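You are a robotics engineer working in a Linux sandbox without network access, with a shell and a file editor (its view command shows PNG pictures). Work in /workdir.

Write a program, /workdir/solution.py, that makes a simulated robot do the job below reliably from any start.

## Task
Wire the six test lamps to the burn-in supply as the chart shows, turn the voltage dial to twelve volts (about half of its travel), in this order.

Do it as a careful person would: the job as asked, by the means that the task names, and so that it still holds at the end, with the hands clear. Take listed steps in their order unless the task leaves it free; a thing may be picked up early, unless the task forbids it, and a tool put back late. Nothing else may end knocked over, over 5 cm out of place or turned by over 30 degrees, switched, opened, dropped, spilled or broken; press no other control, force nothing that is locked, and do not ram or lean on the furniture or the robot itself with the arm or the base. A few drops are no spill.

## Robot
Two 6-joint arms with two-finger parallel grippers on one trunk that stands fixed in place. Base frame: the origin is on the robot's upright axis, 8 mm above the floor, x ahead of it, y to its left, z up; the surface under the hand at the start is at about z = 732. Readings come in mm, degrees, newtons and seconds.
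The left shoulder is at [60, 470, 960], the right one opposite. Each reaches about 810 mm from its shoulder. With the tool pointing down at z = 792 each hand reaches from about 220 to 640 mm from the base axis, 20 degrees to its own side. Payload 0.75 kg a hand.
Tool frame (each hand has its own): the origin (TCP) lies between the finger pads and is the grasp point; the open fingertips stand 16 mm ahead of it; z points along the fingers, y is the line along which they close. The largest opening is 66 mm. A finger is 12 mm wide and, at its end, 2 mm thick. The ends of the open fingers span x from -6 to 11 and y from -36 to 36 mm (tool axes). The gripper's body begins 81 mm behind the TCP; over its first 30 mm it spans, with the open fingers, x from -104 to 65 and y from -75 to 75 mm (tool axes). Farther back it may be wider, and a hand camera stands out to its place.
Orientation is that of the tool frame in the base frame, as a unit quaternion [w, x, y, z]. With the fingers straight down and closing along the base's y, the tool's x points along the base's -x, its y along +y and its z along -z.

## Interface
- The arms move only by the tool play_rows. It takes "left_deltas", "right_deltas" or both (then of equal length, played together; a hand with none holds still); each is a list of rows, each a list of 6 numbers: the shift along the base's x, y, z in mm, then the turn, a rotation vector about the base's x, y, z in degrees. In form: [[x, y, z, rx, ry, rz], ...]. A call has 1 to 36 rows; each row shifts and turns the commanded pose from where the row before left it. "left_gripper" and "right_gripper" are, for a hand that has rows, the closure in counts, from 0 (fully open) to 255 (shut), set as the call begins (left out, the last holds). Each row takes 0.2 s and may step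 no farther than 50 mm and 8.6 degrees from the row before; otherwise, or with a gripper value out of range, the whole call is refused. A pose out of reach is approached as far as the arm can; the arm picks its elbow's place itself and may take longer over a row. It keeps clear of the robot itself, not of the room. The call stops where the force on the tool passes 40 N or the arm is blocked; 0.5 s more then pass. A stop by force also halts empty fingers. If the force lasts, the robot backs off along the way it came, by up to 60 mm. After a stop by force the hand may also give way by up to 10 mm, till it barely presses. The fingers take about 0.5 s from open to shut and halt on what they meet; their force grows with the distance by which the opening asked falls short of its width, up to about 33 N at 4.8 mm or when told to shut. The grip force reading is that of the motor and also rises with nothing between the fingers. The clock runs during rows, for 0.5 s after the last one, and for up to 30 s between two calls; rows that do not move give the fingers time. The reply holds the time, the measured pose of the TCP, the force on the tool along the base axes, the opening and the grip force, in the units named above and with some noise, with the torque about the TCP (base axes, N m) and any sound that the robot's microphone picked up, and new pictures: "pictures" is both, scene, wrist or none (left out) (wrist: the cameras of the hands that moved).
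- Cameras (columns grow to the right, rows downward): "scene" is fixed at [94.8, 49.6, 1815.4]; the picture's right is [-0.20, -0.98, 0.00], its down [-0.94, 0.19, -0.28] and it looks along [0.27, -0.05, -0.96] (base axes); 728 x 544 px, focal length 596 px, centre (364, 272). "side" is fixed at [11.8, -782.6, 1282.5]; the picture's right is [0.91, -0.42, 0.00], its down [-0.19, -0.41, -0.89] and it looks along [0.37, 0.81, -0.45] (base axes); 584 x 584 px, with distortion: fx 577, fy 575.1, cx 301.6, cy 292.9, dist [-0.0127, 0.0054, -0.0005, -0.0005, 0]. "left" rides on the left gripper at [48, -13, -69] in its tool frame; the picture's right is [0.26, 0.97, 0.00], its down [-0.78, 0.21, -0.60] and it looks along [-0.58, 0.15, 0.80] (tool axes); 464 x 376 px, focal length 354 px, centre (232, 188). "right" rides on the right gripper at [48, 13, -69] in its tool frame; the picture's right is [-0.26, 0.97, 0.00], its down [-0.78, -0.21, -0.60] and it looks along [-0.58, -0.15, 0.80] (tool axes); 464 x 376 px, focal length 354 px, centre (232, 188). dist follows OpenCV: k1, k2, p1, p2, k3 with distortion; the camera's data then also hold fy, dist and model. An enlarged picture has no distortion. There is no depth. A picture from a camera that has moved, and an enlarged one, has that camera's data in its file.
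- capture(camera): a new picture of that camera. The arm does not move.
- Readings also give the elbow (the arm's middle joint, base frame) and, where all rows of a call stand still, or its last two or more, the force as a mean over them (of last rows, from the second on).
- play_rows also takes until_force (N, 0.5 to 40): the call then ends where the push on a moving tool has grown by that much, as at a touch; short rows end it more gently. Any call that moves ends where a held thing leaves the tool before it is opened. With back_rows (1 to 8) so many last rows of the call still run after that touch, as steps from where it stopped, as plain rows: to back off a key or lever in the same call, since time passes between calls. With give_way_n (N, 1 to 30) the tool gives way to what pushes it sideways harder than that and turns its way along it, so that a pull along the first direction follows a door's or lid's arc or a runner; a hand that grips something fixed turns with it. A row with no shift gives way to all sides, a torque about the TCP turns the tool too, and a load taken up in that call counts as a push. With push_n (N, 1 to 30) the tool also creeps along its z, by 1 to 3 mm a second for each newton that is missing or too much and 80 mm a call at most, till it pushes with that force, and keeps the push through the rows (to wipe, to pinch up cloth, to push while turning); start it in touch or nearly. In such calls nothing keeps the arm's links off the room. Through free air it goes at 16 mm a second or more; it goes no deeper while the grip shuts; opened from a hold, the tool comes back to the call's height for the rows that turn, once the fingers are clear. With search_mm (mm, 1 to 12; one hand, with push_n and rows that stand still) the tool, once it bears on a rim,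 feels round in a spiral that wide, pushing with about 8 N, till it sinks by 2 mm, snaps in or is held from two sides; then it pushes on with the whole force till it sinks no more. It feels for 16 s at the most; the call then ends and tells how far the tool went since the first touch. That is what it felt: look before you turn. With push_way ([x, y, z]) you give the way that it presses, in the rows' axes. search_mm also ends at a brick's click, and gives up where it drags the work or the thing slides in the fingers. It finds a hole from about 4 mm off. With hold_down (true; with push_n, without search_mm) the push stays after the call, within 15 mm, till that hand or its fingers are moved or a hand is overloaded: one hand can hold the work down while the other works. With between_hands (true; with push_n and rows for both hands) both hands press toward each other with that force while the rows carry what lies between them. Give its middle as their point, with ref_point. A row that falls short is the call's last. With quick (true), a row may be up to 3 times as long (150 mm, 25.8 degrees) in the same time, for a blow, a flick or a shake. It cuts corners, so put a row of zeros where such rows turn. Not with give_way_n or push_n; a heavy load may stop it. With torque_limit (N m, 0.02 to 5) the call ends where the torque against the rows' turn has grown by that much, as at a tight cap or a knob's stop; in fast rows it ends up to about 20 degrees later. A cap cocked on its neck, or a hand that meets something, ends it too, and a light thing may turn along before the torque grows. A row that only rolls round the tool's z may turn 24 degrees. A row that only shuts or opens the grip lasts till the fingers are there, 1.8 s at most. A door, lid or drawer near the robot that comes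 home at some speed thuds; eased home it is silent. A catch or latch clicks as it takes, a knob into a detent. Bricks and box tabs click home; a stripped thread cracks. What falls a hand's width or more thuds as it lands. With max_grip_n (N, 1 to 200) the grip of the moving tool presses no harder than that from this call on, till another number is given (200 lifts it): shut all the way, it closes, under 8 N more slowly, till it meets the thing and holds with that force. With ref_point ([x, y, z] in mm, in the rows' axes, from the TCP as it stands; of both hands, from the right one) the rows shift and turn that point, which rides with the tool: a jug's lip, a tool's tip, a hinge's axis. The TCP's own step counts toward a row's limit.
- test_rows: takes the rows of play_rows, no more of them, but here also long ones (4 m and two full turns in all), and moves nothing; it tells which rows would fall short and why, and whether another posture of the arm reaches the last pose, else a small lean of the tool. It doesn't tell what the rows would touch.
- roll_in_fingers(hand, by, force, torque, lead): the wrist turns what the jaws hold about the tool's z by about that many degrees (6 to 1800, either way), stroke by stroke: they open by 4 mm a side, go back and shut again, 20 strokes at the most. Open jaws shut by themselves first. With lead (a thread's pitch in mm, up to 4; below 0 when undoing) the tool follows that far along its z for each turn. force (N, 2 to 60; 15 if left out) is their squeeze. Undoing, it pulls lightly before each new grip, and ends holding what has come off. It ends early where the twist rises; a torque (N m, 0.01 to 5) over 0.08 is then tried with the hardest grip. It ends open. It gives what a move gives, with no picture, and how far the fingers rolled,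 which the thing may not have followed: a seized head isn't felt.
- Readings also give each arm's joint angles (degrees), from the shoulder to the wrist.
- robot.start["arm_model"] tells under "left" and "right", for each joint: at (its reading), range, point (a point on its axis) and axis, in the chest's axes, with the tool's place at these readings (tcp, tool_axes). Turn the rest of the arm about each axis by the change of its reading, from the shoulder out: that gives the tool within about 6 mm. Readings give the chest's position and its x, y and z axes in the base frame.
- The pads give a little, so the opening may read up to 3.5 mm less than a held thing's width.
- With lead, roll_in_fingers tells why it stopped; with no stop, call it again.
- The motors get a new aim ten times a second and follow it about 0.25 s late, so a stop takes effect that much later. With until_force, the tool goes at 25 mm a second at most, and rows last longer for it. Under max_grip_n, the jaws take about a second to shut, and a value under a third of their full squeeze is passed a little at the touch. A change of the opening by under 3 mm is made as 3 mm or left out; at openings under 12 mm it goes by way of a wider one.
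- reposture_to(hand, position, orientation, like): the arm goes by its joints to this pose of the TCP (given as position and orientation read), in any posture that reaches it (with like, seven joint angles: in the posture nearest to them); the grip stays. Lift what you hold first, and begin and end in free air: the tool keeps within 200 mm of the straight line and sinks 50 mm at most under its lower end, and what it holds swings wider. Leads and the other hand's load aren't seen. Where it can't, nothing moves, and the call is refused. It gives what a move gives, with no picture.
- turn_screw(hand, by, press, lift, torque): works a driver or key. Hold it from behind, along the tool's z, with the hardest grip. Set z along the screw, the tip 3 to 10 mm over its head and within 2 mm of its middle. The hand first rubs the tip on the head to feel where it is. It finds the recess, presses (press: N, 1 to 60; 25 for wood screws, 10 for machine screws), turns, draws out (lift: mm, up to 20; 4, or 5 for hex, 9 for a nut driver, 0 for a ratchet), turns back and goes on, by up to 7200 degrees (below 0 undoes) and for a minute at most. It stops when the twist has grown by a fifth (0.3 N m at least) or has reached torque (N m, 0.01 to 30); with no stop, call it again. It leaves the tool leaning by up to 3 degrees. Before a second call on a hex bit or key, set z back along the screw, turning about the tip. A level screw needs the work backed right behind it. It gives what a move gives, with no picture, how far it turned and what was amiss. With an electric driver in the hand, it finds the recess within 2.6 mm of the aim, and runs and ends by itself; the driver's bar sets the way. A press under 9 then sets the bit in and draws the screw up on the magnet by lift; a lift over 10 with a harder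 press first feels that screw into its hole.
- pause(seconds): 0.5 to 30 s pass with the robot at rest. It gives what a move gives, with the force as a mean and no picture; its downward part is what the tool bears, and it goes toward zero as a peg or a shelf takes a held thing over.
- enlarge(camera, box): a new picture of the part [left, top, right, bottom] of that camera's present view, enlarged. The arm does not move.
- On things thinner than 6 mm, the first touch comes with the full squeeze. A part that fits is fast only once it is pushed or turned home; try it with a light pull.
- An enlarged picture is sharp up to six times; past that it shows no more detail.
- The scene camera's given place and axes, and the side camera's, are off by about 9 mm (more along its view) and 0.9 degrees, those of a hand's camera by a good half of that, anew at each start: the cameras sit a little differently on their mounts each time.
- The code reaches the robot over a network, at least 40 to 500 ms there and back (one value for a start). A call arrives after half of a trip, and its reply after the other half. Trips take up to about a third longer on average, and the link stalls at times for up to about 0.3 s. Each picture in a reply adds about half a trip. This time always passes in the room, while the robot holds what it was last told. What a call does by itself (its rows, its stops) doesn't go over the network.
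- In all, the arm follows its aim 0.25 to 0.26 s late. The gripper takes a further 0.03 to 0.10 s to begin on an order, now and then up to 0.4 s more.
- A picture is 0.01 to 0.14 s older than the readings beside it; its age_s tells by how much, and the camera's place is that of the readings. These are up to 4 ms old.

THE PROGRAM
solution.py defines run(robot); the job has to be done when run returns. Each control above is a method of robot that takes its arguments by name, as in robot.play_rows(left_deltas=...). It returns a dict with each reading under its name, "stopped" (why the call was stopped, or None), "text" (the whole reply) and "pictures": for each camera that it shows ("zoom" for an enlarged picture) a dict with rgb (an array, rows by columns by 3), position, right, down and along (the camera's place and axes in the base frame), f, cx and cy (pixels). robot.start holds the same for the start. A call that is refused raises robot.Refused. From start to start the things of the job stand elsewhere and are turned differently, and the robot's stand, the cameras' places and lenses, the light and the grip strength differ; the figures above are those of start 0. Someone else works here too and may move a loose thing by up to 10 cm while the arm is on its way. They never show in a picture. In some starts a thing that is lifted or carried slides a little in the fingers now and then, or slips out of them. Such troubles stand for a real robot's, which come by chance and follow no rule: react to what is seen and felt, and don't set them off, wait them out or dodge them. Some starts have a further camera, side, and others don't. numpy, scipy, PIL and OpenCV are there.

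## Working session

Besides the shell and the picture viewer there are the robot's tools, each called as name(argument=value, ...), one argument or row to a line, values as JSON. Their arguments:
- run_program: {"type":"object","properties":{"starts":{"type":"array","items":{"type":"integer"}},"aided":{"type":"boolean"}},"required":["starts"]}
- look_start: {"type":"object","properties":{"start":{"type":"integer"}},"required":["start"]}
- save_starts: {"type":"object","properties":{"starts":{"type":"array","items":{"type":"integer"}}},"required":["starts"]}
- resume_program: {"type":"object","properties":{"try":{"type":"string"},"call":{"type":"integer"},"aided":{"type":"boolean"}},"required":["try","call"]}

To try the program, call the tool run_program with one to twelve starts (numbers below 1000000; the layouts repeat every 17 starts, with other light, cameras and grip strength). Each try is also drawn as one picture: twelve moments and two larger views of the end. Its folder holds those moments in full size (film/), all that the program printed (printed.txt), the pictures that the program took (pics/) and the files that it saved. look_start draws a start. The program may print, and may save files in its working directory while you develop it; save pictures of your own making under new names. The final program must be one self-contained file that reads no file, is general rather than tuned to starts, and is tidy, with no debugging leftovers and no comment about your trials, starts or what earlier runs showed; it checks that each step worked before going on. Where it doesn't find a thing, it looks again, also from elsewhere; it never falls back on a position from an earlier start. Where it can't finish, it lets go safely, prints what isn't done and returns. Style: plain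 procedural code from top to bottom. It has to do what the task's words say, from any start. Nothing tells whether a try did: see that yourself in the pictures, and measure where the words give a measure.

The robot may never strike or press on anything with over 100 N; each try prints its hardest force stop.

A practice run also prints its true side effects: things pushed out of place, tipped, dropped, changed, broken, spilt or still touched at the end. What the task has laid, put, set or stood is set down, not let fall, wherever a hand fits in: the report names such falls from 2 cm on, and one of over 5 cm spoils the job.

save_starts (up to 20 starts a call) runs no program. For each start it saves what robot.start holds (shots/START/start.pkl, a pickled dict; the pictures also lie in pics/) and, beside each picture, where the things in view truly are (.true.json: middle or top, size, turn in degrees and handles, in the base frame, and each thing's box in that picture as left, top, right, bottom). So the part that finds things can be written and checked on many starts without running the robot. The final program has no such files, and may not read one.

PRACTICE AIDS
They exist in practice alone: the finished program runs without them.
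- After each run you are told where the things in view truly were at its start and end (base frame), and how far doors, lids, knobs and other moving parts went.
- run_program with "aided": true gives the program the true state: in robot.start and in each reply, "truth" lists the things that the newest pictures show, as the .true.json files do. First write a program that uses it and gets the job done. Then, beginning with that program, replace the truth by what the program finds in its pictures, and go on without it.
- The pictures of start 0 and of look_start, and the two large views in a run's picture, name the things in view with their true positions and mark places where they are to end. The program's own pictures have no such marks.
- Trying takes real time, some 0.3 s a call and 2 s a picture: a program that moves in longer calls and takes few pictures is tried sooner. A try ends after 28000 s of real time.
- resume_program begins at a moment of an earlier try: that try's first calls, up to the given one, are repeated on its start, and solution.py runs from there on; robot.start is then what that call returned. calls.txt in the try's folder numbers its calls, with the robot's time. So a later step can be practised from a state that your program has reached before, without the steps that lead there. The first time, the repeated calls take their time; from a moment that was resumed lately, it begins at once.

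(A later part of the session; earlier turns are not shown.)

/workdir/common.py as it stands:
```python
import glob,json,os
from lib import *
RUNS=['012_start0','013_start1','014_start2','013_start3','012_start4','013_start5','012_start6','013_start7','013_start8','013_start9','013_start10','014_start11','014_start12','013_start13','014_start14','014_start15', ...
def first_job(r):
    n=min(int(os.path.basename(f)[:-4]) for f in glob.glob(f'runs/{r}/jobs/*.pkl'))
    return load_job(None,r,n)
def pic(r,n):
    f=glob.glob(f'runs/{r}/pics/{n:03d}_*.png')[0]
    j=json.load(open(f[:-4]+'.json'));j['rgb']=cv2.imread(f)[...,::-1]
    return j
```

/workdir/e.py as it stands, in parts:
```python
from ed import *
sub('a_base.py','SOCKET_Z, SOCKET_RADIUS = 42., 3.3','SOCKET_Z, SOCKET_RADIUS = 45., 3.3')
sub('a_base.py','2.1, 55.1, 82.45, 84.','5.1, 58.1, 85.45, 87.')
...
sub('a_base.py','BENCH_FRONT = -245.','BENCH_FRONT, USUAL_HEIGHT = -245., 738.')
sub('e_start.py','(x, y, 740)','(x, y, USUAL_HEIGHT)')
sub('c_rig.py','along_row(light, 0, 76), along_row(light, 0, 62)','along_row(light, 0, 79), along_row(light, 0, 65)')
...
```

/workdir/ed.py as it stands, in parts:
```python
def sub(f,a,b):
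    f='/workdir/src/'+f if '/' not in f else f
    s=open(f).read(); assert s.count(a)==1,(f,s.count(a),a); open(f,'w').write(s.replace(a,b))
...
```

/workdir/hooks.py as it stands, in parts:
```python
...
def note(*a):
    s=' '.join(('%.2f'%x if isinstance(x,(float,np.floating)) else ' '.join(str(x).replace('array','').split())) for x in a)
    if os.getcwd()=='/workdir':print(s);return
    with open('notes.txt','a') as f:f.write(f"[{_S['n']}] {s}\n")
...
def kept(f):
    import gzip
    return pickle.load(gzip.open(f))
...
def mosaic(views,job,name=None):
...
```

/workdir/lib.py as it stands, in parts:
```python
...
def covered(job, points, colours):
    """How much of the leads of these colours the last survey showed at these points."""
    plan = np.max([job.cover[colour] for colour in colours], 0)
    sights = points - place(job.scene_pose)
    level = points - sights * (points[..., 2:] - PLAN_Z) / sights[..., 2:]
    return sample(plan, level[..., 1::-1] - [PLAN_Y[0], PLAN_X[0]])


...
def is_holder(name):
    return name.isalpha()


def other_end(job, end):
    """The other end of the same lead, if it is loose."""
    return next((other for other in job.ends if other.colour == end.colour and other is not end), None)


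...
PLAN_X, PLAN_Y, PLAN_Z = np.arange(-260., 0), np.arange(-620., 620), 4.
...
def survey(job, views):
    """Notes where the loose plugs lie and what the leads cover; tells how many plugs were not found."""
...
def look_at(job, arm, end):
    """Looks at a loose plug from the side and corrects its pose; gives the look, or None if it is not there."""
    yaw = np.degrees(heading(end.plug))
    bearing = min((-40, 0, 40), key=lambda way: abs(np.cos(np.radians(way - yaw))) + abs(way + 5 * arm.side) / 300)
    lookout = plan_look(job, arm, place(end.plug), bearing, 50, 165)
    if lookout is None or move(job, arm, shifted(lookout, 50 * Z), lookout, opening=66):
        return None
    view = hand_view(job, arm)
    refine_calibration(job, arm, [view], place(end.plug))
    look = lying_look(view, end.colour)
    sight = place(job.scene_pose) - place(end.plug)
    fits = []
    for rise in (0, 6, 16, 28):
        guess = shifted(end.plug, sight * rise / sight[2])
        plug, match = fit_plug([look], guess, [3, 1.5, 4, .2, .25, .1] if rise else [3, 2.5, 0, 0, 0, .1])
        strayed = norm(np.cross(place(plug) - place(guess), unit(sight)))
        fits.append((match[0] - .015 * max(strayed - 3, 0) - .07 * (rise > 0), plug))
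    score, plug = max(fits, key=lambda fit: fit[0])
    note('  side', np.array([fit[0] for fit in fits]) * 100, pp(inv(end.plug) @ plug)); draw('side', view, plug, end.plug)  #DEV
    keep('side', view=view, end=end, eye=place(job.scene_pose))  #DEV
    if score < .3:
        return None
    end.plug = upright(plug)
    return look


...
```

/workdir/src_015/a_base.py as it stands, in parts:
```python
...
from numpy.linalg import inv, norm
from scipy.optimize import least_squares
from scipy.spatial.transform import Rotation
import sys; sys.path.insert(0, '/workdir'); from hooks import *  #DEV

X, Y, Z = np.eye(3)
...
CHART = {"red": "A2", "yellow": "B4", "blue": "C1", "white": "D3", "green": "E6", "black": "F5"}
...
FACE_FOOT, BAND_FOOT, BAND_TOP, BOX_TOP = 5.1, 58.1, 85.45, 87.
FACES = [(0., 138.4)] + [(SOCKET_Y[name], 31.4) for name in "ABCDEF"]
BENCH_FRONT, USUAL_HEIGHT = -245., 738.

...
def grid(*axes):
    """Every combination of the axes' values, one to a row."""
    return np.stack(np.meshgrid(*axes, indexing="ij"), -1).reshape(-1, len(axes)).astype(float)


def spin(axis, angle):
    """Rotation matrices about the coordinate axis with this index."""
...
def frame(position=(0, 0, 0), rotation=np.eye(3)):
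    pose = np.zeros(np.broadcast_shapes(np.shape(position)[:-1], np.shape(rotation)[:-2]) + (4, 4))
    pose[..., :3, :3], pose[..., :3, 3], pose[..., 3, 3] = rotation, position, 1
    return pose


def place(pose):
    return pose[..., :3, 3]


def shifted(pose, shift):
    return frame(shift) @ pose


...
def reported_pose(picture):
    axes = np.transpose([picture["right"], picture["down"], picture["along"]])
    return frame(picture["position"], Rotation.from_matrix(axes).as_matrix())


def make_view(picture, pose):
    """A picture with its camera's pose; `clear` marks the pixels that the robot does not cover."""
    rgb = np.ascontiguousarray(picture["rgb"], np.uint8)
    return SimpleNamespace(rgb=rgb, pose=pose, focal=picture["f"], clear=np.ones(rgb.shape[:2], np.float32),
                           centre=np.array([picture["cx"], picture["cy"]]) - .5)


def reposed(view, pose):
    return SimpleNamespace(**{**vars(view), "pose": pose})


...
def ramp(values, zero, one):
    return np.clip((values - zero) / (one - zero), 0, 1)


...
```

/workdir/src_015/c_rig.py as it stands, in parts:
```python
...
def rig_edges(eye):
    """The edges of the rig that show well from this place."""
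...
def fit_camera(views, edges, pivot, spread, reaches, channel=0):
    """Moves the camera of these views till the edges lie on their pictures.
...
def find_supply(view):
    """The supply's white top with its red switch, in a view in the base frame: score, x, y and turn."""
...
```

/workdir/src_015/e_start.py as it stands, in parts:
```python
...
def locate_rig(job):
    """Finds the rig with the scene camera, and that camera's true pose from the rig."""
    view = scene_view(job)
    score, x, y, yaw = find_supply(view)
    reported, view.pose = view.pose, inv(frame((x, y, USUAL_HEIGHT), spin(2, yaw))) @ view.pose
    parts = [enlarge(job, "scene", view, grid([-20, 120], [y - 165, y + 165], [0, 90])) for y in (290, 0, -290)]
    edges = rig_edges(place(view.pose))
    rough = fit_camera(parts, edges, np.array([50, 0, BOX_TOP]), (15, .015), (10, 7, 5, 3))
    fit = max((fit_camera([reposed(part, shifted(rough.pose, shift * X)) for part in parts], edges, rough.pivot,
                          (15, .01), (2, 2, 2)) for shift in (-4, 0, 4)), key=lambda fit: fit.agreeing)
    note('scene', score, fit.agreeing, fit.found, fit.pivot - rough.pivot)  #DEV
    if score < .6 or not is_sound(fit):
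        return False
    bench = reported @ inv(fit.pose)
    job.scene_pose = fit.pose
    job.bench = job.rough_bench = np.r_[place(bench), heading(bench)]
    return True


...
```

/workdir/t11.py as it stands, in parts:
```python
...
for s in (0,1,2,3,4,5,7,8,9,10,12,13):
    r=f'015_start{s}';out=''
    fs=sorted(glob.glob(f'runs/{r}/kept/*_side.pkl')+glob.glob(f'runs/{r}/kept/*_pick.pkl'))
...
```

View /workdir/v/a.png

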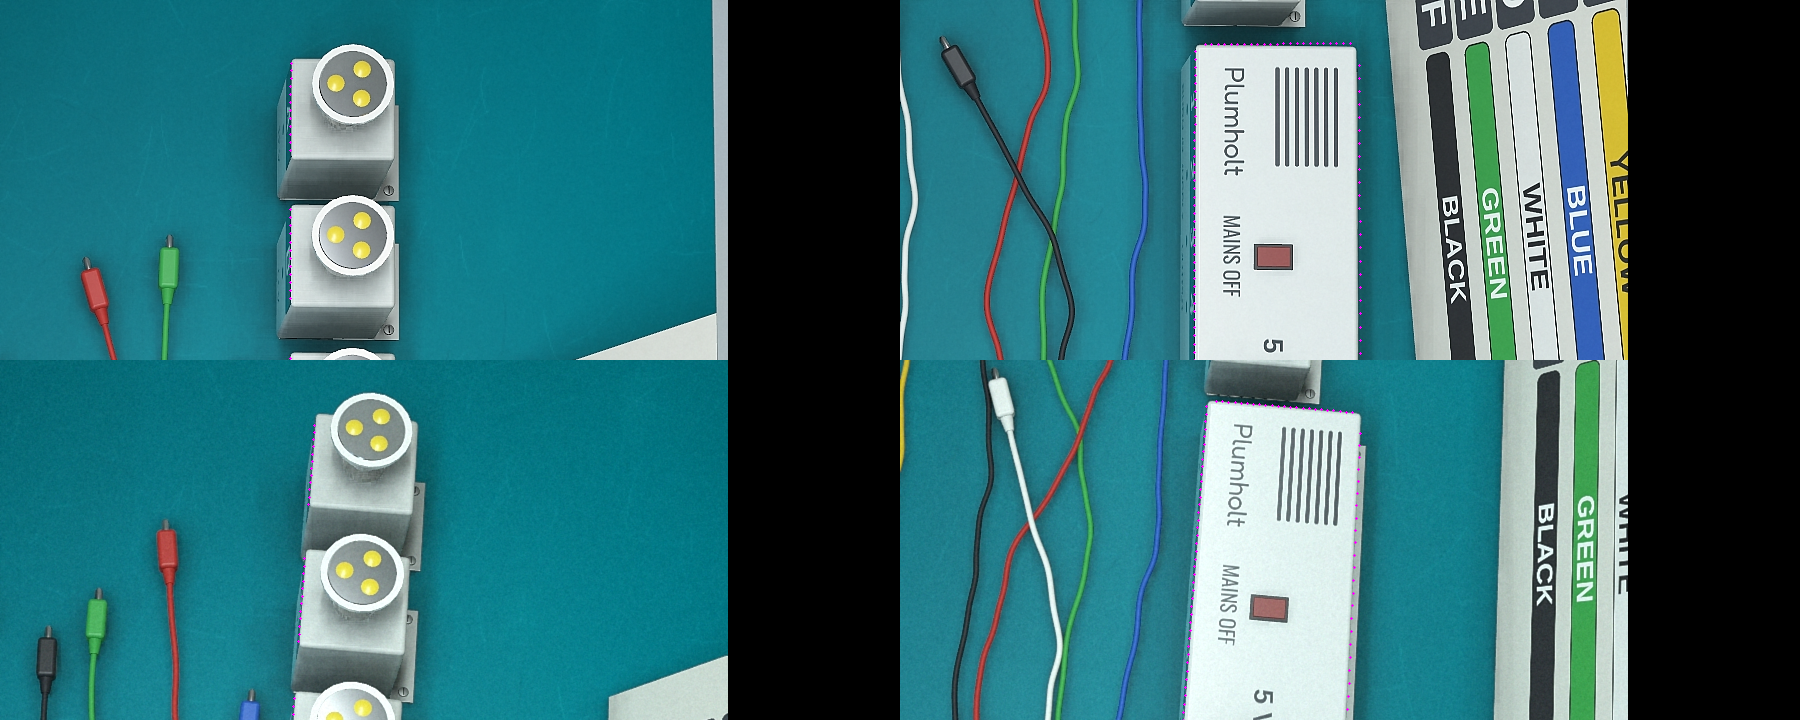

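```bash
cd /workdir && cat > t12.py <<'E'
from common import *
import sys
for r in RUNS+[f'015_start{s}' for s in (2,8)]:
    n=int(os.path.basename(sorted(glob.glob(f'runs/{r}/pics/*_scene.png'))[1])[:3])
    p=pic(r,n);view=make_view(p,reported_pose(p))
    score,x,y,yaw=find_supply(view)
    rep,view.pose=view.pose,inv(frame((x,y,USUAL_HEIGHT),spin(2,yaw)))@view.pose
    parts=[make_view(pic(r,n+i),view.pose) for i in(1,2,3)]
    edges=rig_edges(place(view.pose));s=f'{r} {place(view.pose).round()} {len(edges)}'
    job=first_job(r);tb=job.bench
    for mode in (0,1):
        top=edges[edges[:,2]>85] if mode else edges
        rough=fit_camera(parts,top,np.array([50,0,BOX_TOP]),(15,.015),(10,7,5,3))
        fits=[fit_camera([reposed(part,shifted(rough.pose,shift*X)) for part in parts],edges,rough.pivot,(15,.01 if not mode else .006),(2,2,2)) for shift in (-4,0,4)]
        fit=max(fits,key=lambda f:f.agreeing);b=rep@inv(fit.pose)
        s+=f' | {fit.agreeing}/{fit.found} tilt {np.degrees(np.arccos((rep@inv(rough.pose))[2,2])):.1f} {np.degrees(np.arccos(b[2,2])):.1f} {(place(b)-tb[:3]).round()}'
    print(s)
E
python t12.py
```

```text
012_start0 [-371.   86. 1077.] 714 | 856/856 tilt 0.8 0.9 [ -7.  -7. -16.] | 856/856 tilt 0.6 0.8 [ -7.  -7. -16.]
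013_start1 [-101. -747.  747.] 260 | 345/347 tilt 1.0 1.1 [-27.   0.  -0.] | 345/347 tilt 1.1 1.1 [-27.  -0.   0.]
014_start2 [ -35. -136. 1105.] 206 | 236/240 tilt 2.4 2.0 [-9. -1.  6.] | 236/240 tilt 2.4 2.2 [-8. -1.  6.]
013_start3 [-224. -368. 1105.] 704 | 761/763 tilt 2.7 0.9 [ 18. -12.  -2.] | 760/766 tilt 0.8 0.6 [ 18. -11.  -2.]
012_start4 [  97. -187. 1102.] 206 | 304/305 tilt 1.0 1.2 [ 22.  -8. -14.] | 304/305 tilt 1.0 1.1 [ 22.  -8. -15.]
013_start5 [-283. -119. 1100.] 714 | 1001/1002 tilt 0.4 0.4 [  2.   2. -24.] | 998/999 tilt 0.2 0.3 [  2.   2. -24.]
012_start6 [  97.   -2. 1114.] 206 | 267/267 tilt 0.2 0.3 [-12.   5. -10.] | 267/267 tilt 0.2 0.3 [-12.   5. -10.]
013_start7 [-453.  166. 1061.] 706 | 863/873 tilt 1.2 1.0 [-3. -6. -1.] | 880/893 tilt 1.1 1.1 [-3. -6. -1.]
013_start8 [-175.  -94. 1464.] 498 | 394/403 tilt 6.4 7.8 [ 31. -22.  13.] | 467/474 tilt 0.3 0.6 [ 21. -21.   5.]
013_start9 [  90.  118. 1097.] 206 | 281/281 tilt 0.4 0.5 [-1. 13.  3.] | 281/281 tilt 0.4 0.4 [-1. 13.  2.]
013_start10 [ -45.  -85. 1141.] 206 | 298/298 tilt 0.1 0.2 [20. 11.  7.] | 297/297 tilt 0.1 0.1 [20. 11.  7.]
014_start11 [-491.   45. 1053.] 732 | 866/866 tilt 0.9 1.0 [-10.  14.  -4.] | 866/866 tilt 0.7 0.9 [-10.  14.  -4.]
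014_start12 [-447. -298. 1389.] 696 | 1051/1052 tilt 0.5 0.6 [ 10.  -0. -25.] | 1051/1051 tilt 0.1 0.5 [ 10.  -0. -25.]
013_start13 [-240. -370. 1075.] 704 | 887/889 tilt 2.4 1.3 [-14.  16.  -5.] | 895/896 tilt 1.1 1.5 [-14.  15.  -4.]
014_start14 [ -28.  -45. 1130.] 206 | 303/303 tilt 0.2 0.3 [-30. -17.   3.] | 303/303 tilt 0.2 0.2 [-30. -17.   3.]
014_start15 [ -14.  -68. 1133.] 206 | 289/294 tilt 1.9 1.3 [-6. 17. 18.] | 288/294 tilt 1.9 1.6 [-6. 16. 18.]
014_start16 [-307. -228. 1064.] 706 | 1041/1059 tilt 1.1 1.2 [-16.   3. -19.] | 774/845 tilt 2.5 2.1 [-20.  -2.  -8.]
015_start2 [ -35. -136. 1105.] 206 | 236/240 tilt 2.4 2.0 [-8. -1.  5.] | 236/240 tilt 2.4 2.2 [-8. -1.  6.]
015_start8 [-175.  -94. 1464.] 498 | 394/402 tilt 6.3 7.8 [ 31. -21.  13.] | 467/474 tilt 0.3 0.6 [ 21. -21.   5.]
```

```bash
cd /workdir && python - <<'E'
from ed import *
sub('e_start.py','''    rough = fit_camera(parts, edges, np.array([50, 0, BOX_TOP]), (15, .015), (10, 7, 5, 3))
    fit = max((fit_camera([reposed(part, shifted(rough.pose, shift * X)) for part in parts], edges, rough.pivot,
                          (15, .01), (2, 2, 2)) for shift in (-4, 0, 4)), key=lambda fit: fit.agreeing)
    note('scene', score, fit.agreeing, fit.found, fit.pivot - rough.pivot)  #DEV
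''','''    fits = []
    for chosen in (edges, edges[edges[:, 2] >= BAND_TOP]):
        rough = fit_camera(parts, chosen, np.array([50, 0, BOX_TOP]), (15, .012), (10, 7, 5, 3))
        fits += [fit_camera([reposed(part, shifted(rough.pose, shift * X)) for part in parts], edges, rough.pivot,
                            (15, .008), (2, 2, 2)) for shift in (-4, 0, 4)]
    fit = max(fits, key=lambda fit: fit.agreeing * ramp((reported @ inv(fit.pose))[2, 2], .995, .999))
    note('scene', score, fit.agreeing, fit.found, np.degrees(np.arccos((reported @ inv(fit.pose))[2, 2])))  #DEV
''')
sub('a_base.py','from scipy.optimize import least_squares\n','from scipy.optimize import least_squares\nfrom scipy.sparse import diags\nfrom scipy.sparse.csgraph import dijkstra\n')
sub('a_base.py','BENCH_FRONT, USUAL_HEIGHT = -245., 738.','BENCH_FRONT, BENCH_SIDE, USUAL_HEIGHT = -245., 645., 738.')
E
python build.py && cat > t13.py <<'E'
from common import *
import lib,time
def trace(cover, start, finish):
    costs = 26 - 25 * cover[::2, ::2]
    costs[:, [0, -1]] = 1e6
    width, flat = costs.shape[1], costs.ravel()
    steps = {1: 1, width - 1: 1.41, width: 1, width + 1: 1.41}
    graph = diags([length * (flat[step:] + flat[:-step]) for step, length in steps.items()], list(steps), format="csr")
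    cells = grid(PLAN_X[::2], PLAN_Y[::2], [PLAN_Z])
    first, last = (norm(cells - point, axis=1).argmin() for point in (start, finish))
    onward = dijkstra(graph, directed=False, indices=last, return_predecessors=True)[1]
    way = [first]
    while way[-1] != last:
        way.append(onward[way[-1]])
    return cells[way]
for r in RUNS:
    job=first_job(r);job.ends=[];job.sounds=''
    if r[2]=='2': job.bench[2]-=3; job.scene_pose[2,3]+=3
    k=kept(sorted(glob.glob(f'runs/{r}/kept/*tiles*'))[0])
    for v in k['views']: v.pose=job.scene_pose
    m=survey(job,k['views']);s='';t=time.time()
    for e in job.ends:
        o=other_end(job,e)
        if is_holder(e.socket) and o:
            c=trace(job.cover[e.colour],place(e.plug),place(o.plug))
            own=covered(job,c,[e.colour])
            over={k:((own<.4)&(covered(job,c,[k])>.6)).sum() for k in CHART if k!=e.colour}
            s+=f" {e.colour[:3]}<"+','.join(f'{k[:3]}{v}' for k,v in over.items() if v)
    print(r,m,s,'%.1f'%(time.time()-t))
E
python t13.py
```

```text
012_start0 0  red< yel<whi1 blu< whi< gre<whi16,bla2 bla<whi5,gre1 0.2
013_start1 0  red<yel1,gre3 yel< blu<red2 whi< gre<blu2 bla<gre15 0.1
014_start2 0  red<whi1 yel< blu< whi< gre<red1 bla< 0.2
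013_start3 0  red<gre2 yel< blu< whi< gre< bla<whi1 0.1
012_start4 0  red<whi2,bla1 yel< blu<gre4 whi<blu2 gre< bla<whi1 0.1
013_start5 0  red<bla2 yel< blu<gre2 whi< gre< bla<red2 0.2
012_start6 0  red< yel< blu< whi< gre< bla< 0.1
weak red 0.58 [-117.7 -204.6 6.5 -88.8]
013_start7 0  red<bla4 yel< blu< whi< gre< bla< 0.1
013_start8 1  red<bla1 yel< blu< whi< bla<red2 0.1
013_start9 0  red< yel< blu< whi< gre< bla<whi1 0.1
013_start10 0  red<gre3 yel< blu<gre10 whi< gre< bla<yel2,whi1 0.1
014_start11 0  red< yel<whi2,bla15 blu< whi< gre< bla<red4 0.1
014_start12 0  red< yel< blu<red2,gre5 whi< gre<red2,yel1 bla<whi2 0.1
013_start13 0  red<bla1 yel< blu< whi< gre<bla2 bla<red1 0.2
014_start14 0  red< yel< blu<gre3 whi<yel1 gre< bla<yel6 0.1
014_start15 0  red< yel< blu< whi< gre< bla<red1 0.1
014_start16 0  red< yel<whi2 blu< whi< gre< bla<red1 0.1
```

```bash
cd /workdir && python - <<'E'
s=open('t13.py').read()
s=s.replace("c=trace(job.cover[e.colour],","c=trace(np.maximum(job.cover[e.colour],.7*np.max(list(job.cover.values()),0)),")
s=s.replace("own=covered(job,c,[e.colour])","c=np.vstack([c,(c[1:]+c[:-1])/2]);own=covered(job,c,[e.colour]);cs.append((c,own))")
s=s.replace("((own<.4)&(covered(job,c,[k])>.6)).sum()","round(float((ramp(own,.6,.2)*ramp(covered(job,c,[k]),.5,.9)).sum()),1)")
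s=s.replace("t=time.time()","t=time.time();cs=[]")
s+='''    if r[9:] in('0','1','4','5','7','8','12','13'):
        job.ends=[];mosaic(k['views'],job,'v/tmp.png');im=cv2.resize(cv2.imread('v/tmp.png'),None,fx=2,fy=2,interpolation=cv2.INTER_CUBIC)
        for c,own in cs:
            for p in c[own<.4]:im[int(2*(10-p[0])+1),int(2*(520-p[1])+1)]=(255,0,255)
        ims.append(im[20:420,560:1500])
cv2.imwrite('v/a.png',np.vstack([np.hstack(ims[i:i+2]) for i in range(0,len(ims),2)]))
'''
open('t13.py','w').write(s.replace("for r in RUNS:","ims=[]\nfor r in RUNS:"))
E
python t13.py
```

```text
012_start0 0  red< yel<whi3.0 blu< whi< gre<whi37.8,bla6.0 bla<whi39.8 0.2
013_start1 0  red<yel1.6,gre5.0 yel< blu<red5.0 whi< gre<blu3.0 bla<gre43.6 0.2
014_start2 0  red<whi3.0,bla1.9 yel< blu< whi< gre<red7.0,yel2.0 bla< 0.2
013_start3 0  red<yel1.2,gre2.0 yel< blu< whi< gre< bla<whi11.0 0.2
012_start4 0  red<whi6.0 yel< blu<gre13.1 whi<blu10.0 gre< bla<whi8.1 0.2
013_start5 0  red<bla5.4 yel< blu<gre5.1 whi< gre< bla<red6.8 0.2
012_start6 0  red< yel< blu< whi< gre< bla< 0.2
weak red 0.58 [-117.7 -204.6 6.5 -88.8]
013_start7 0  red<yel1.3,gre21.0,bla0.1 yel< blu< whi< gre< bla< 0.2
013_start8 1  red<bla3.0 yel< blu< whi< bla<red4.0 0.1
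013_start9 0  red< yel< blu< whi< gre< bla<whi5.0 0.2
013_start10 0  red<yel2.0,gre5.0 yel< blu<gre26.0 whi< gre< bla<yel9.0,whi3.0 0.2
014_start11 0  red< yel<whi5.4,bla30.4 blu< whi< gre< bla<red31.7 0.2
014_start12 0  red< yel< blu<red7.4,gre11.4 whi< gre<red4.9,yel1.0 bla<whi5.0 0.2
013_start13 0  red<bla3.0 yel< blu< whi< gre<bla3.8 bla<red15.4 0.2
014_start14 0  red< yel< blu<gre8.8 whi<yel4.0 gre< bla<yel61.0 0.2
014_start15 0  red< yel< blu< whi< gre< bla<red9.0 0.2
014_start16 0  red< yel<whi4.2 blu< whi< gre< bla<red5.0 0.2
```

View /workdir/v/a.png

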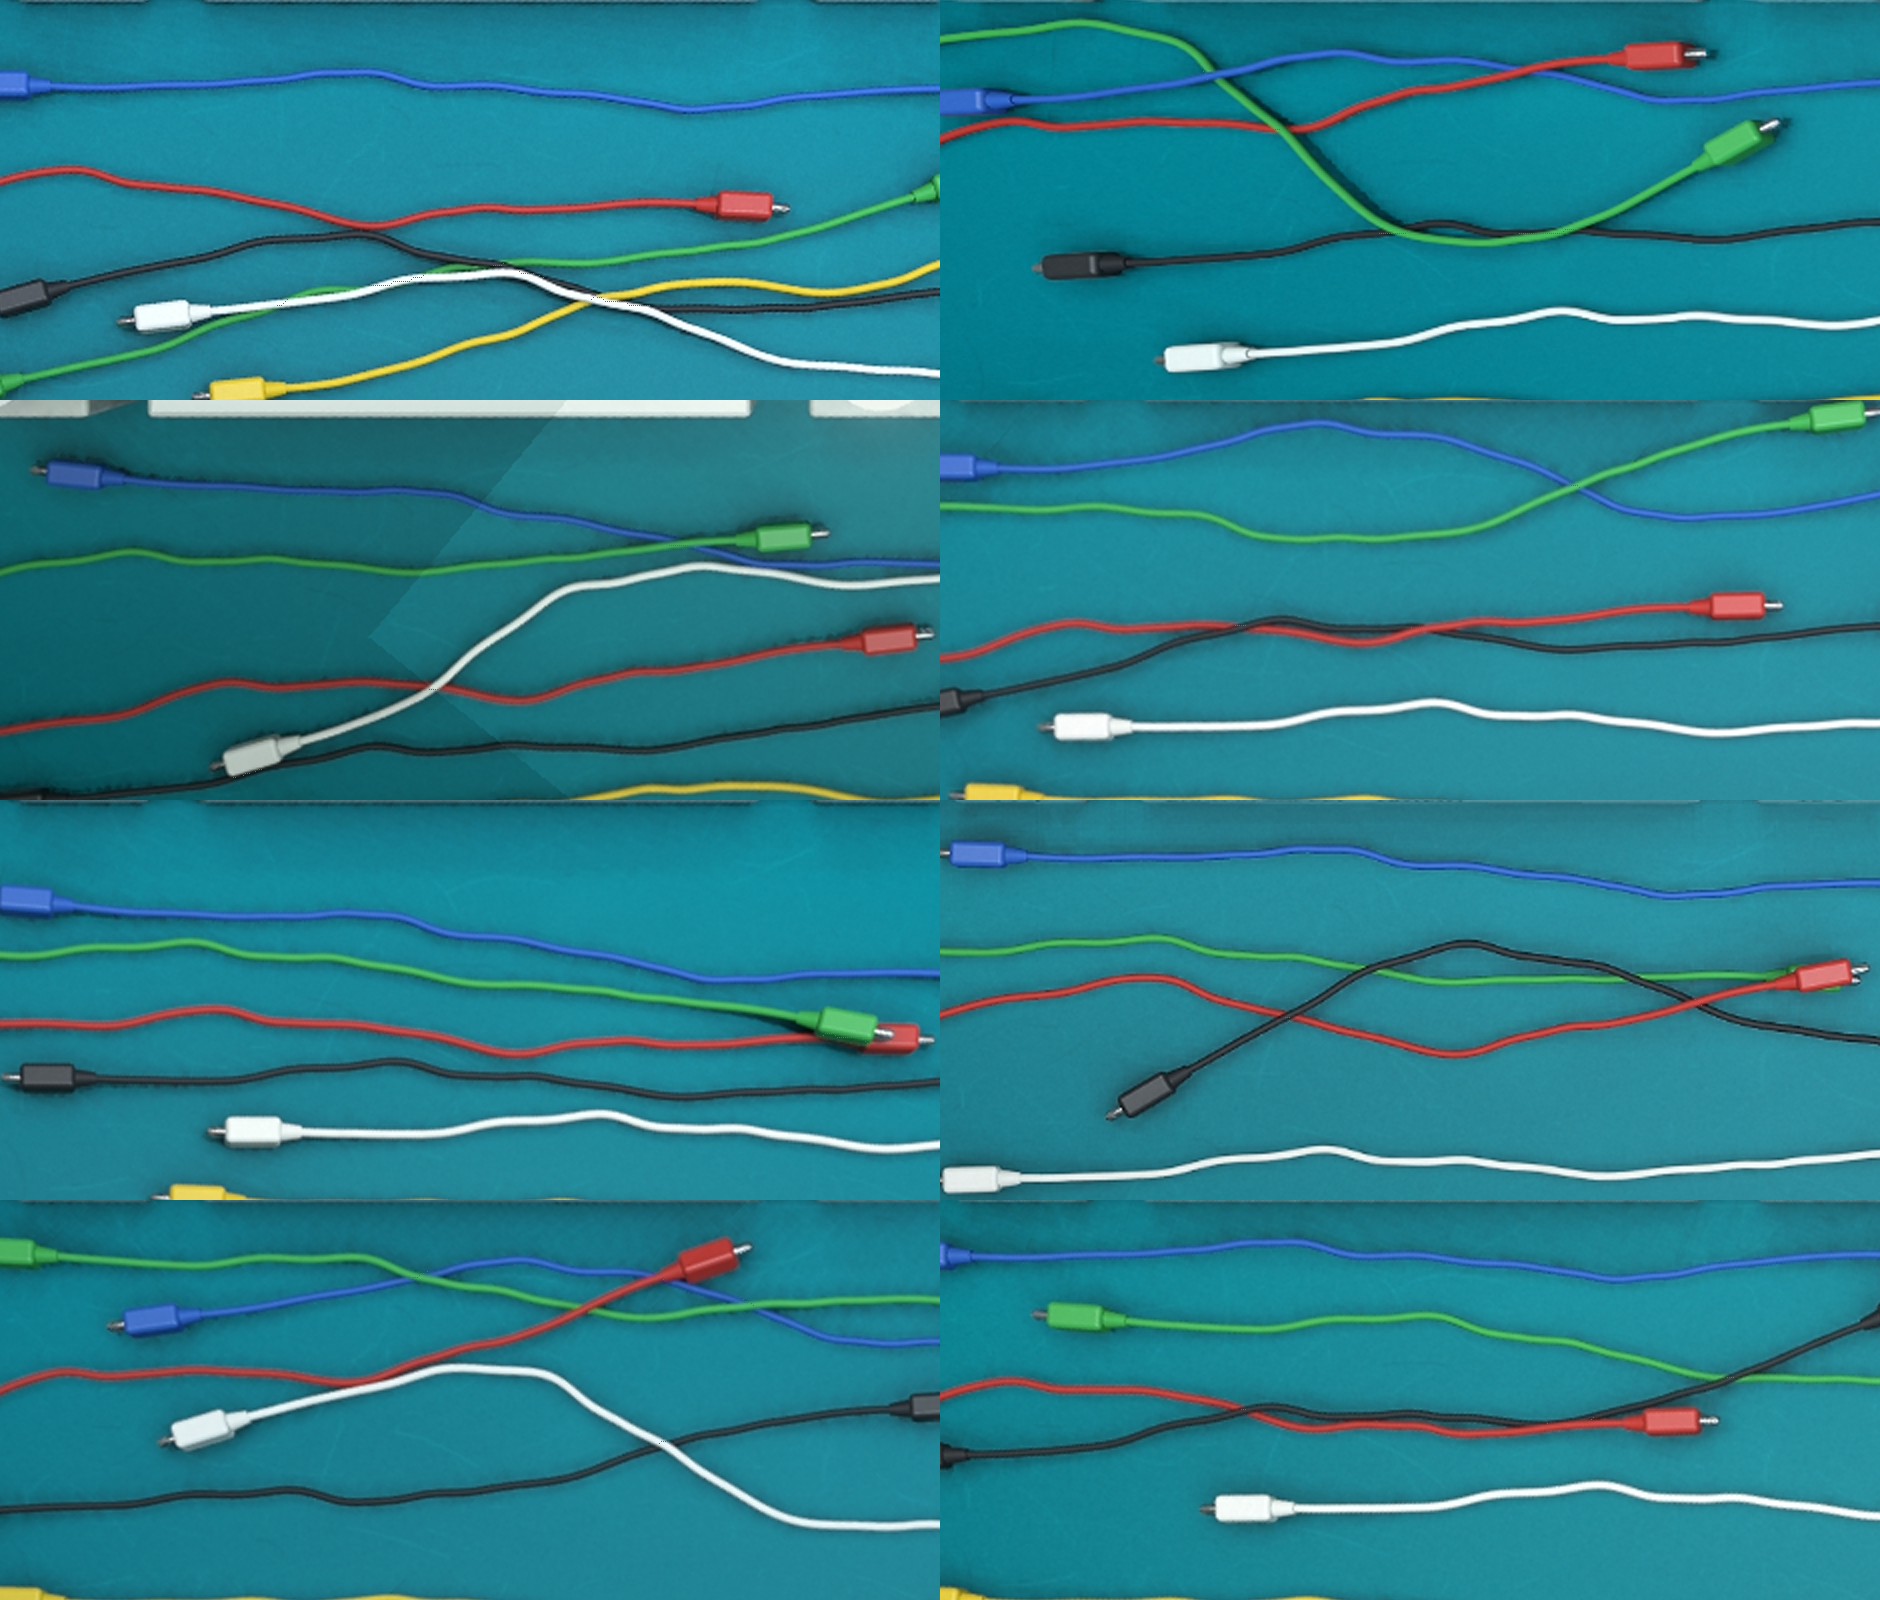

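```bash
cd /workdir && cat tr.py; python tr.py 015_start9 498 506 left; python tr.py 015_start2 383 398 right;python tr.py 015_start4 290 298 right; python tr.py 015_start4 457 462 left; grep -h "^\[[0-9]*\] width" runs/015_*/notes.txt | awk '{printf "%s ", $3}' | tr ' ' '\n' | sort -n | uniq -c | tr '\n' ' '
```

```text
"""tr.py run lo hi arm: tool poses per call"""
import sys,glob,dev;from lib import *
run,lo,hi,name=sys.argv[1],int(sys.argv[2]),int(sys.argv[3]),sys.argv[4]
ns=sorted(int(f.split('/')[-1][:-4]) for f in glob.glob(f'runs/{run}/jobs/*'))
job=load_job(None,run,min([n for n in ns if n>=hi] or ns[-1:]));arm=job.arms[name=='right']
for e in dev.load('runs/'+run):
    if lo<=e['n']<=hi and name+'_deltas' in e['args']:
        read_arm(arm,e['reply']);T=tool_pose(job,arm)
        print(e['n'],place(T),T[:3,2].round(2)*100,'cmd',np.sum(e['args'][name+'_deltas'],0)[:3],'F',arm.force.round(),arm.width,'q',np.degrees(arm.joints),'room %.0f'%clearance(job,T,arm.width))
498 [-223.    18.     7.8] [-40. -43. -81.] cmd [-3.2 -2.7 -4.8] F [-6. 12.  7.] 22.4 q [-57.   56.3  77.3 -49.1  49.7  33. ] room 12
499 [-222.7   17.8    7.7] [-40. -44. -80.] cmd [-4.   4.5 -4.4] F [ 8. -3. 10.] 22.0 q [-56.8  56.2  77.7 -50.1  49.5  33.8] room 12
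500 [-223.7   17.5    7.7] [-40. -44. -80.] cmd [0. 0. 0.] F [ 6. -4.  8.] 14.4 q [-57.   56.2  77.8 -50.2  49.4  33.8] room 11
501 [-229.    26.8   74.9] [-41. -43. -81.] cmd [ 0.7  1.3 93.5] F [-0.  1. -7.] 12.0 q [-57.   46.6  80.2 -45.1  54.7  26.5] room 21
502 [-55.5 -16.1  45.4] [ 19.   2. -98.] cmd [164.5 -46.8 -46.9] F [-3.  6.  3.] 12.0 q [-60.9  81.4  10.1  10.3  84.1 -61.8] room 20
383 [-163.7   -7.7    5.9] [  3.  25. -97.] cmd [0. 0. 0.] F [ -7. -11.   5.] 14.6 q [ 59.6  46.8  87.6  12.2  32.1 -27. ] room 14
384 [-163.1   -7.5   76.4] [  3.  25. -97.] cmd [ 1.3  3.9 91.7] F [-0. -2. -8.] 13.5 q [ 59.6  38.6  85.6  10.1  42.5 -24.5] room 61
385 [-54.5 -67.9  47.1] [ 27.  -4. -96.] cmd [106.1 -66.8 -51.3] F [ -9. -11.   2.] 13.5 q [ 53.   46.6  77.9 -16.1  49.5  67.9] room 20
390 [-51.8 -61.5  45.4] [ 26.   0. -96.] cmd [-1.7  0.9 -6.8] F [1. 3. 4.] 13.5 q [ 52.4  46.8  77.8 -14.3  47.3  67.9] room 25
391 [-49.  -65.4  40.7] [ 24.  -0. -97.] cmd [6.9 1.2 1.1] F [-10. -12.   2.] 13.5 q [ 51.6  47.5  77.4 -13.1  47.6  65.7] room 20
392 [-42.2 -61.2  44.2] [ 26.   0. -97.] cmd [7.1 1.8 2.5] F [-11. -12.   2.] 0.0 q [ 51.4  48.   75.7 -13.6  48.3  65.2] room 31
393 [-38.6 -64.7  42.1] [ 25.  -0. -97.] cmd [ 3.5 -1.7 -1.1] F [-11. -12.   2.] 0.0 q [ 50.8  48.4  75.4 -13.2  48.5  64.7] room 26
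394 [-35.3 -62.1  43.6] [ 25.   0. -97.] cmd [3.3 1.4 1.1] F [-11. -12.   2.] 0.0 q [ 50.6  48.7  74.4 -13.1  48.9  64.4] room 26
395 [-34.8 -61.3  43.9] [ 25.   0. -97.] cmd [-0.4  2.1  7.9] F [ 2.  2. -1.] 0.0 q [ 50.6  48.7  74.4 -13.1  48.6  64.3] room 26
396 [-59.6 -62.   41.7] [ 25.   0. -97.] cmd [-25.5   0.8   6.9] F [11. 13. -5.] 0.0 q [ 52.9  46.6  78.8 -13.8  47.1  67.6] room 30
397 [-60.9 -66.1  44.4] [ 25.  -0. -97.] cmd [ 1.  -6.3  1.4] F [10. 14. -5.] 0.0 q [ 52.9  45.7  79.9 -14.1  46.9  68.1] room 28
290 [-136.6  129.5   21.7] [ 32.  24. -92.] cmd [  6.4   3.  -13.7] F [2. 6. 4.] 22.7 q [ 71.9  81.6  16.3 -15.1  63.5 -28.4] room 11
291 [-134.6  126.9   12.5] [ 32.  23. -92.] cmd [  4.9   1.  -12.2] F [ 6. 16.  2.] 23.1 q [ 71.7  81.7  17.9 -15.3  62.  -28.4] room 11
292 [-134.8  126.1   11.6] [ 32.  23. -92.] cmd [ 2.7  3.5 -2.9] F [2. 5. 3.] 22.7 q [ 71.8  81.7  18.2 -15.5  61.9 -28.1] room 11
293 [-135.2  126.2   11.5] [ 32.  23. -92.] cmd [0. 0. 0.] F [-1. -2.  2.] 11.9 q [ 71.8  81.6  18.3 -15.4  61.9 -28.1] room 11
294 [-133.9  129.7   82.6] [ 32.  24. -92.] cmd [ 1.8  5.2 92.7] F [-2. -6. -4.] 11.9 q [ 71.7  80.5   6.9 -13.9  73.7 -31.5] room 48
295 [-84.5 -62.9  98.1] [ 45.   6. -89.] cmd [  80.5 -239.7  -55.1] F [-4. -4. -2.] 11.9 q [ 62.4  42.4  77.8 -30.5  47.4  69.1] room 80
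297 [-105.5 -114.5   22.6] [ -1.  42. -91.] cmd [-21.8 -51.2 -79.5] F [4. 2. 4.] 11.9 q [ 44.5  42.8  94.6  36.4  31.1 -80.1] room 30
298 [-106.8 -109.4    9.1] [ -1.  42. -91.] cmd [ 3.4  9.9 -9.9] F [-7. -9.  5.] 11.9 q [ 45.2  45.   93.9  37.8  29.6 -81.2] room 28
457 [-123.8  124.1    7.9] [-25.   3. -97.] cmd [-1.2  0.8 -7.1] F [ 5. -2.  6.] 23.1 q [-45.7  48.9  82.4 -13.8  59.1 148.8] room 23
458 [-123.8  125.2    6.7] [-26.   3. -97.] cmd [ 1.1  1.6 -1.4] F [ 5. -3.  6.] 23.1 q [-45.4  49.   82.6 -14.2  58.9 149.3] room 22
459 [-123.7  125.7    6.3] [-26.   3. -97.] cmd [0. 0. 0.] F [ 3. -2.  7.] 12.1 q [-45.4  49.   82.7 -14.1  58.9 149.5] room 21
460 [-123.2  127.4   74.9] [-26.   4. -97.] cmd [ 5.7 -6.3 92. ] F [-1.  2. -8.] 2.4 q [-45.3  41.2  81.1 -13.   68.4 147.1] room 53
461 [-123.2  127.3   74.9] [-26.   4. -97.] cmd [-2.9  2.3 -9.1] F [ 8. -5. -2.] 2.4 q [-45.3  41.2  81.1 -13.   68.4 147.1] room 53
462 [-123.5  127.    75. ] [-26.   4. -97.] cmd [0. 0. 0.] F [ 6. -5. -2.] 23.3 q [-45.3  41.2  81.1 -13.2  68.4 147.2] room 53
      8 0.00       1 5.70      56 11.80      26 11.90      33 12.00      14 12.10       8 12.20       1 13.20       1 13.50       1 14.10       2 14.40       1 14.50       1 14.60       1 14.80       1 15.00 
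```

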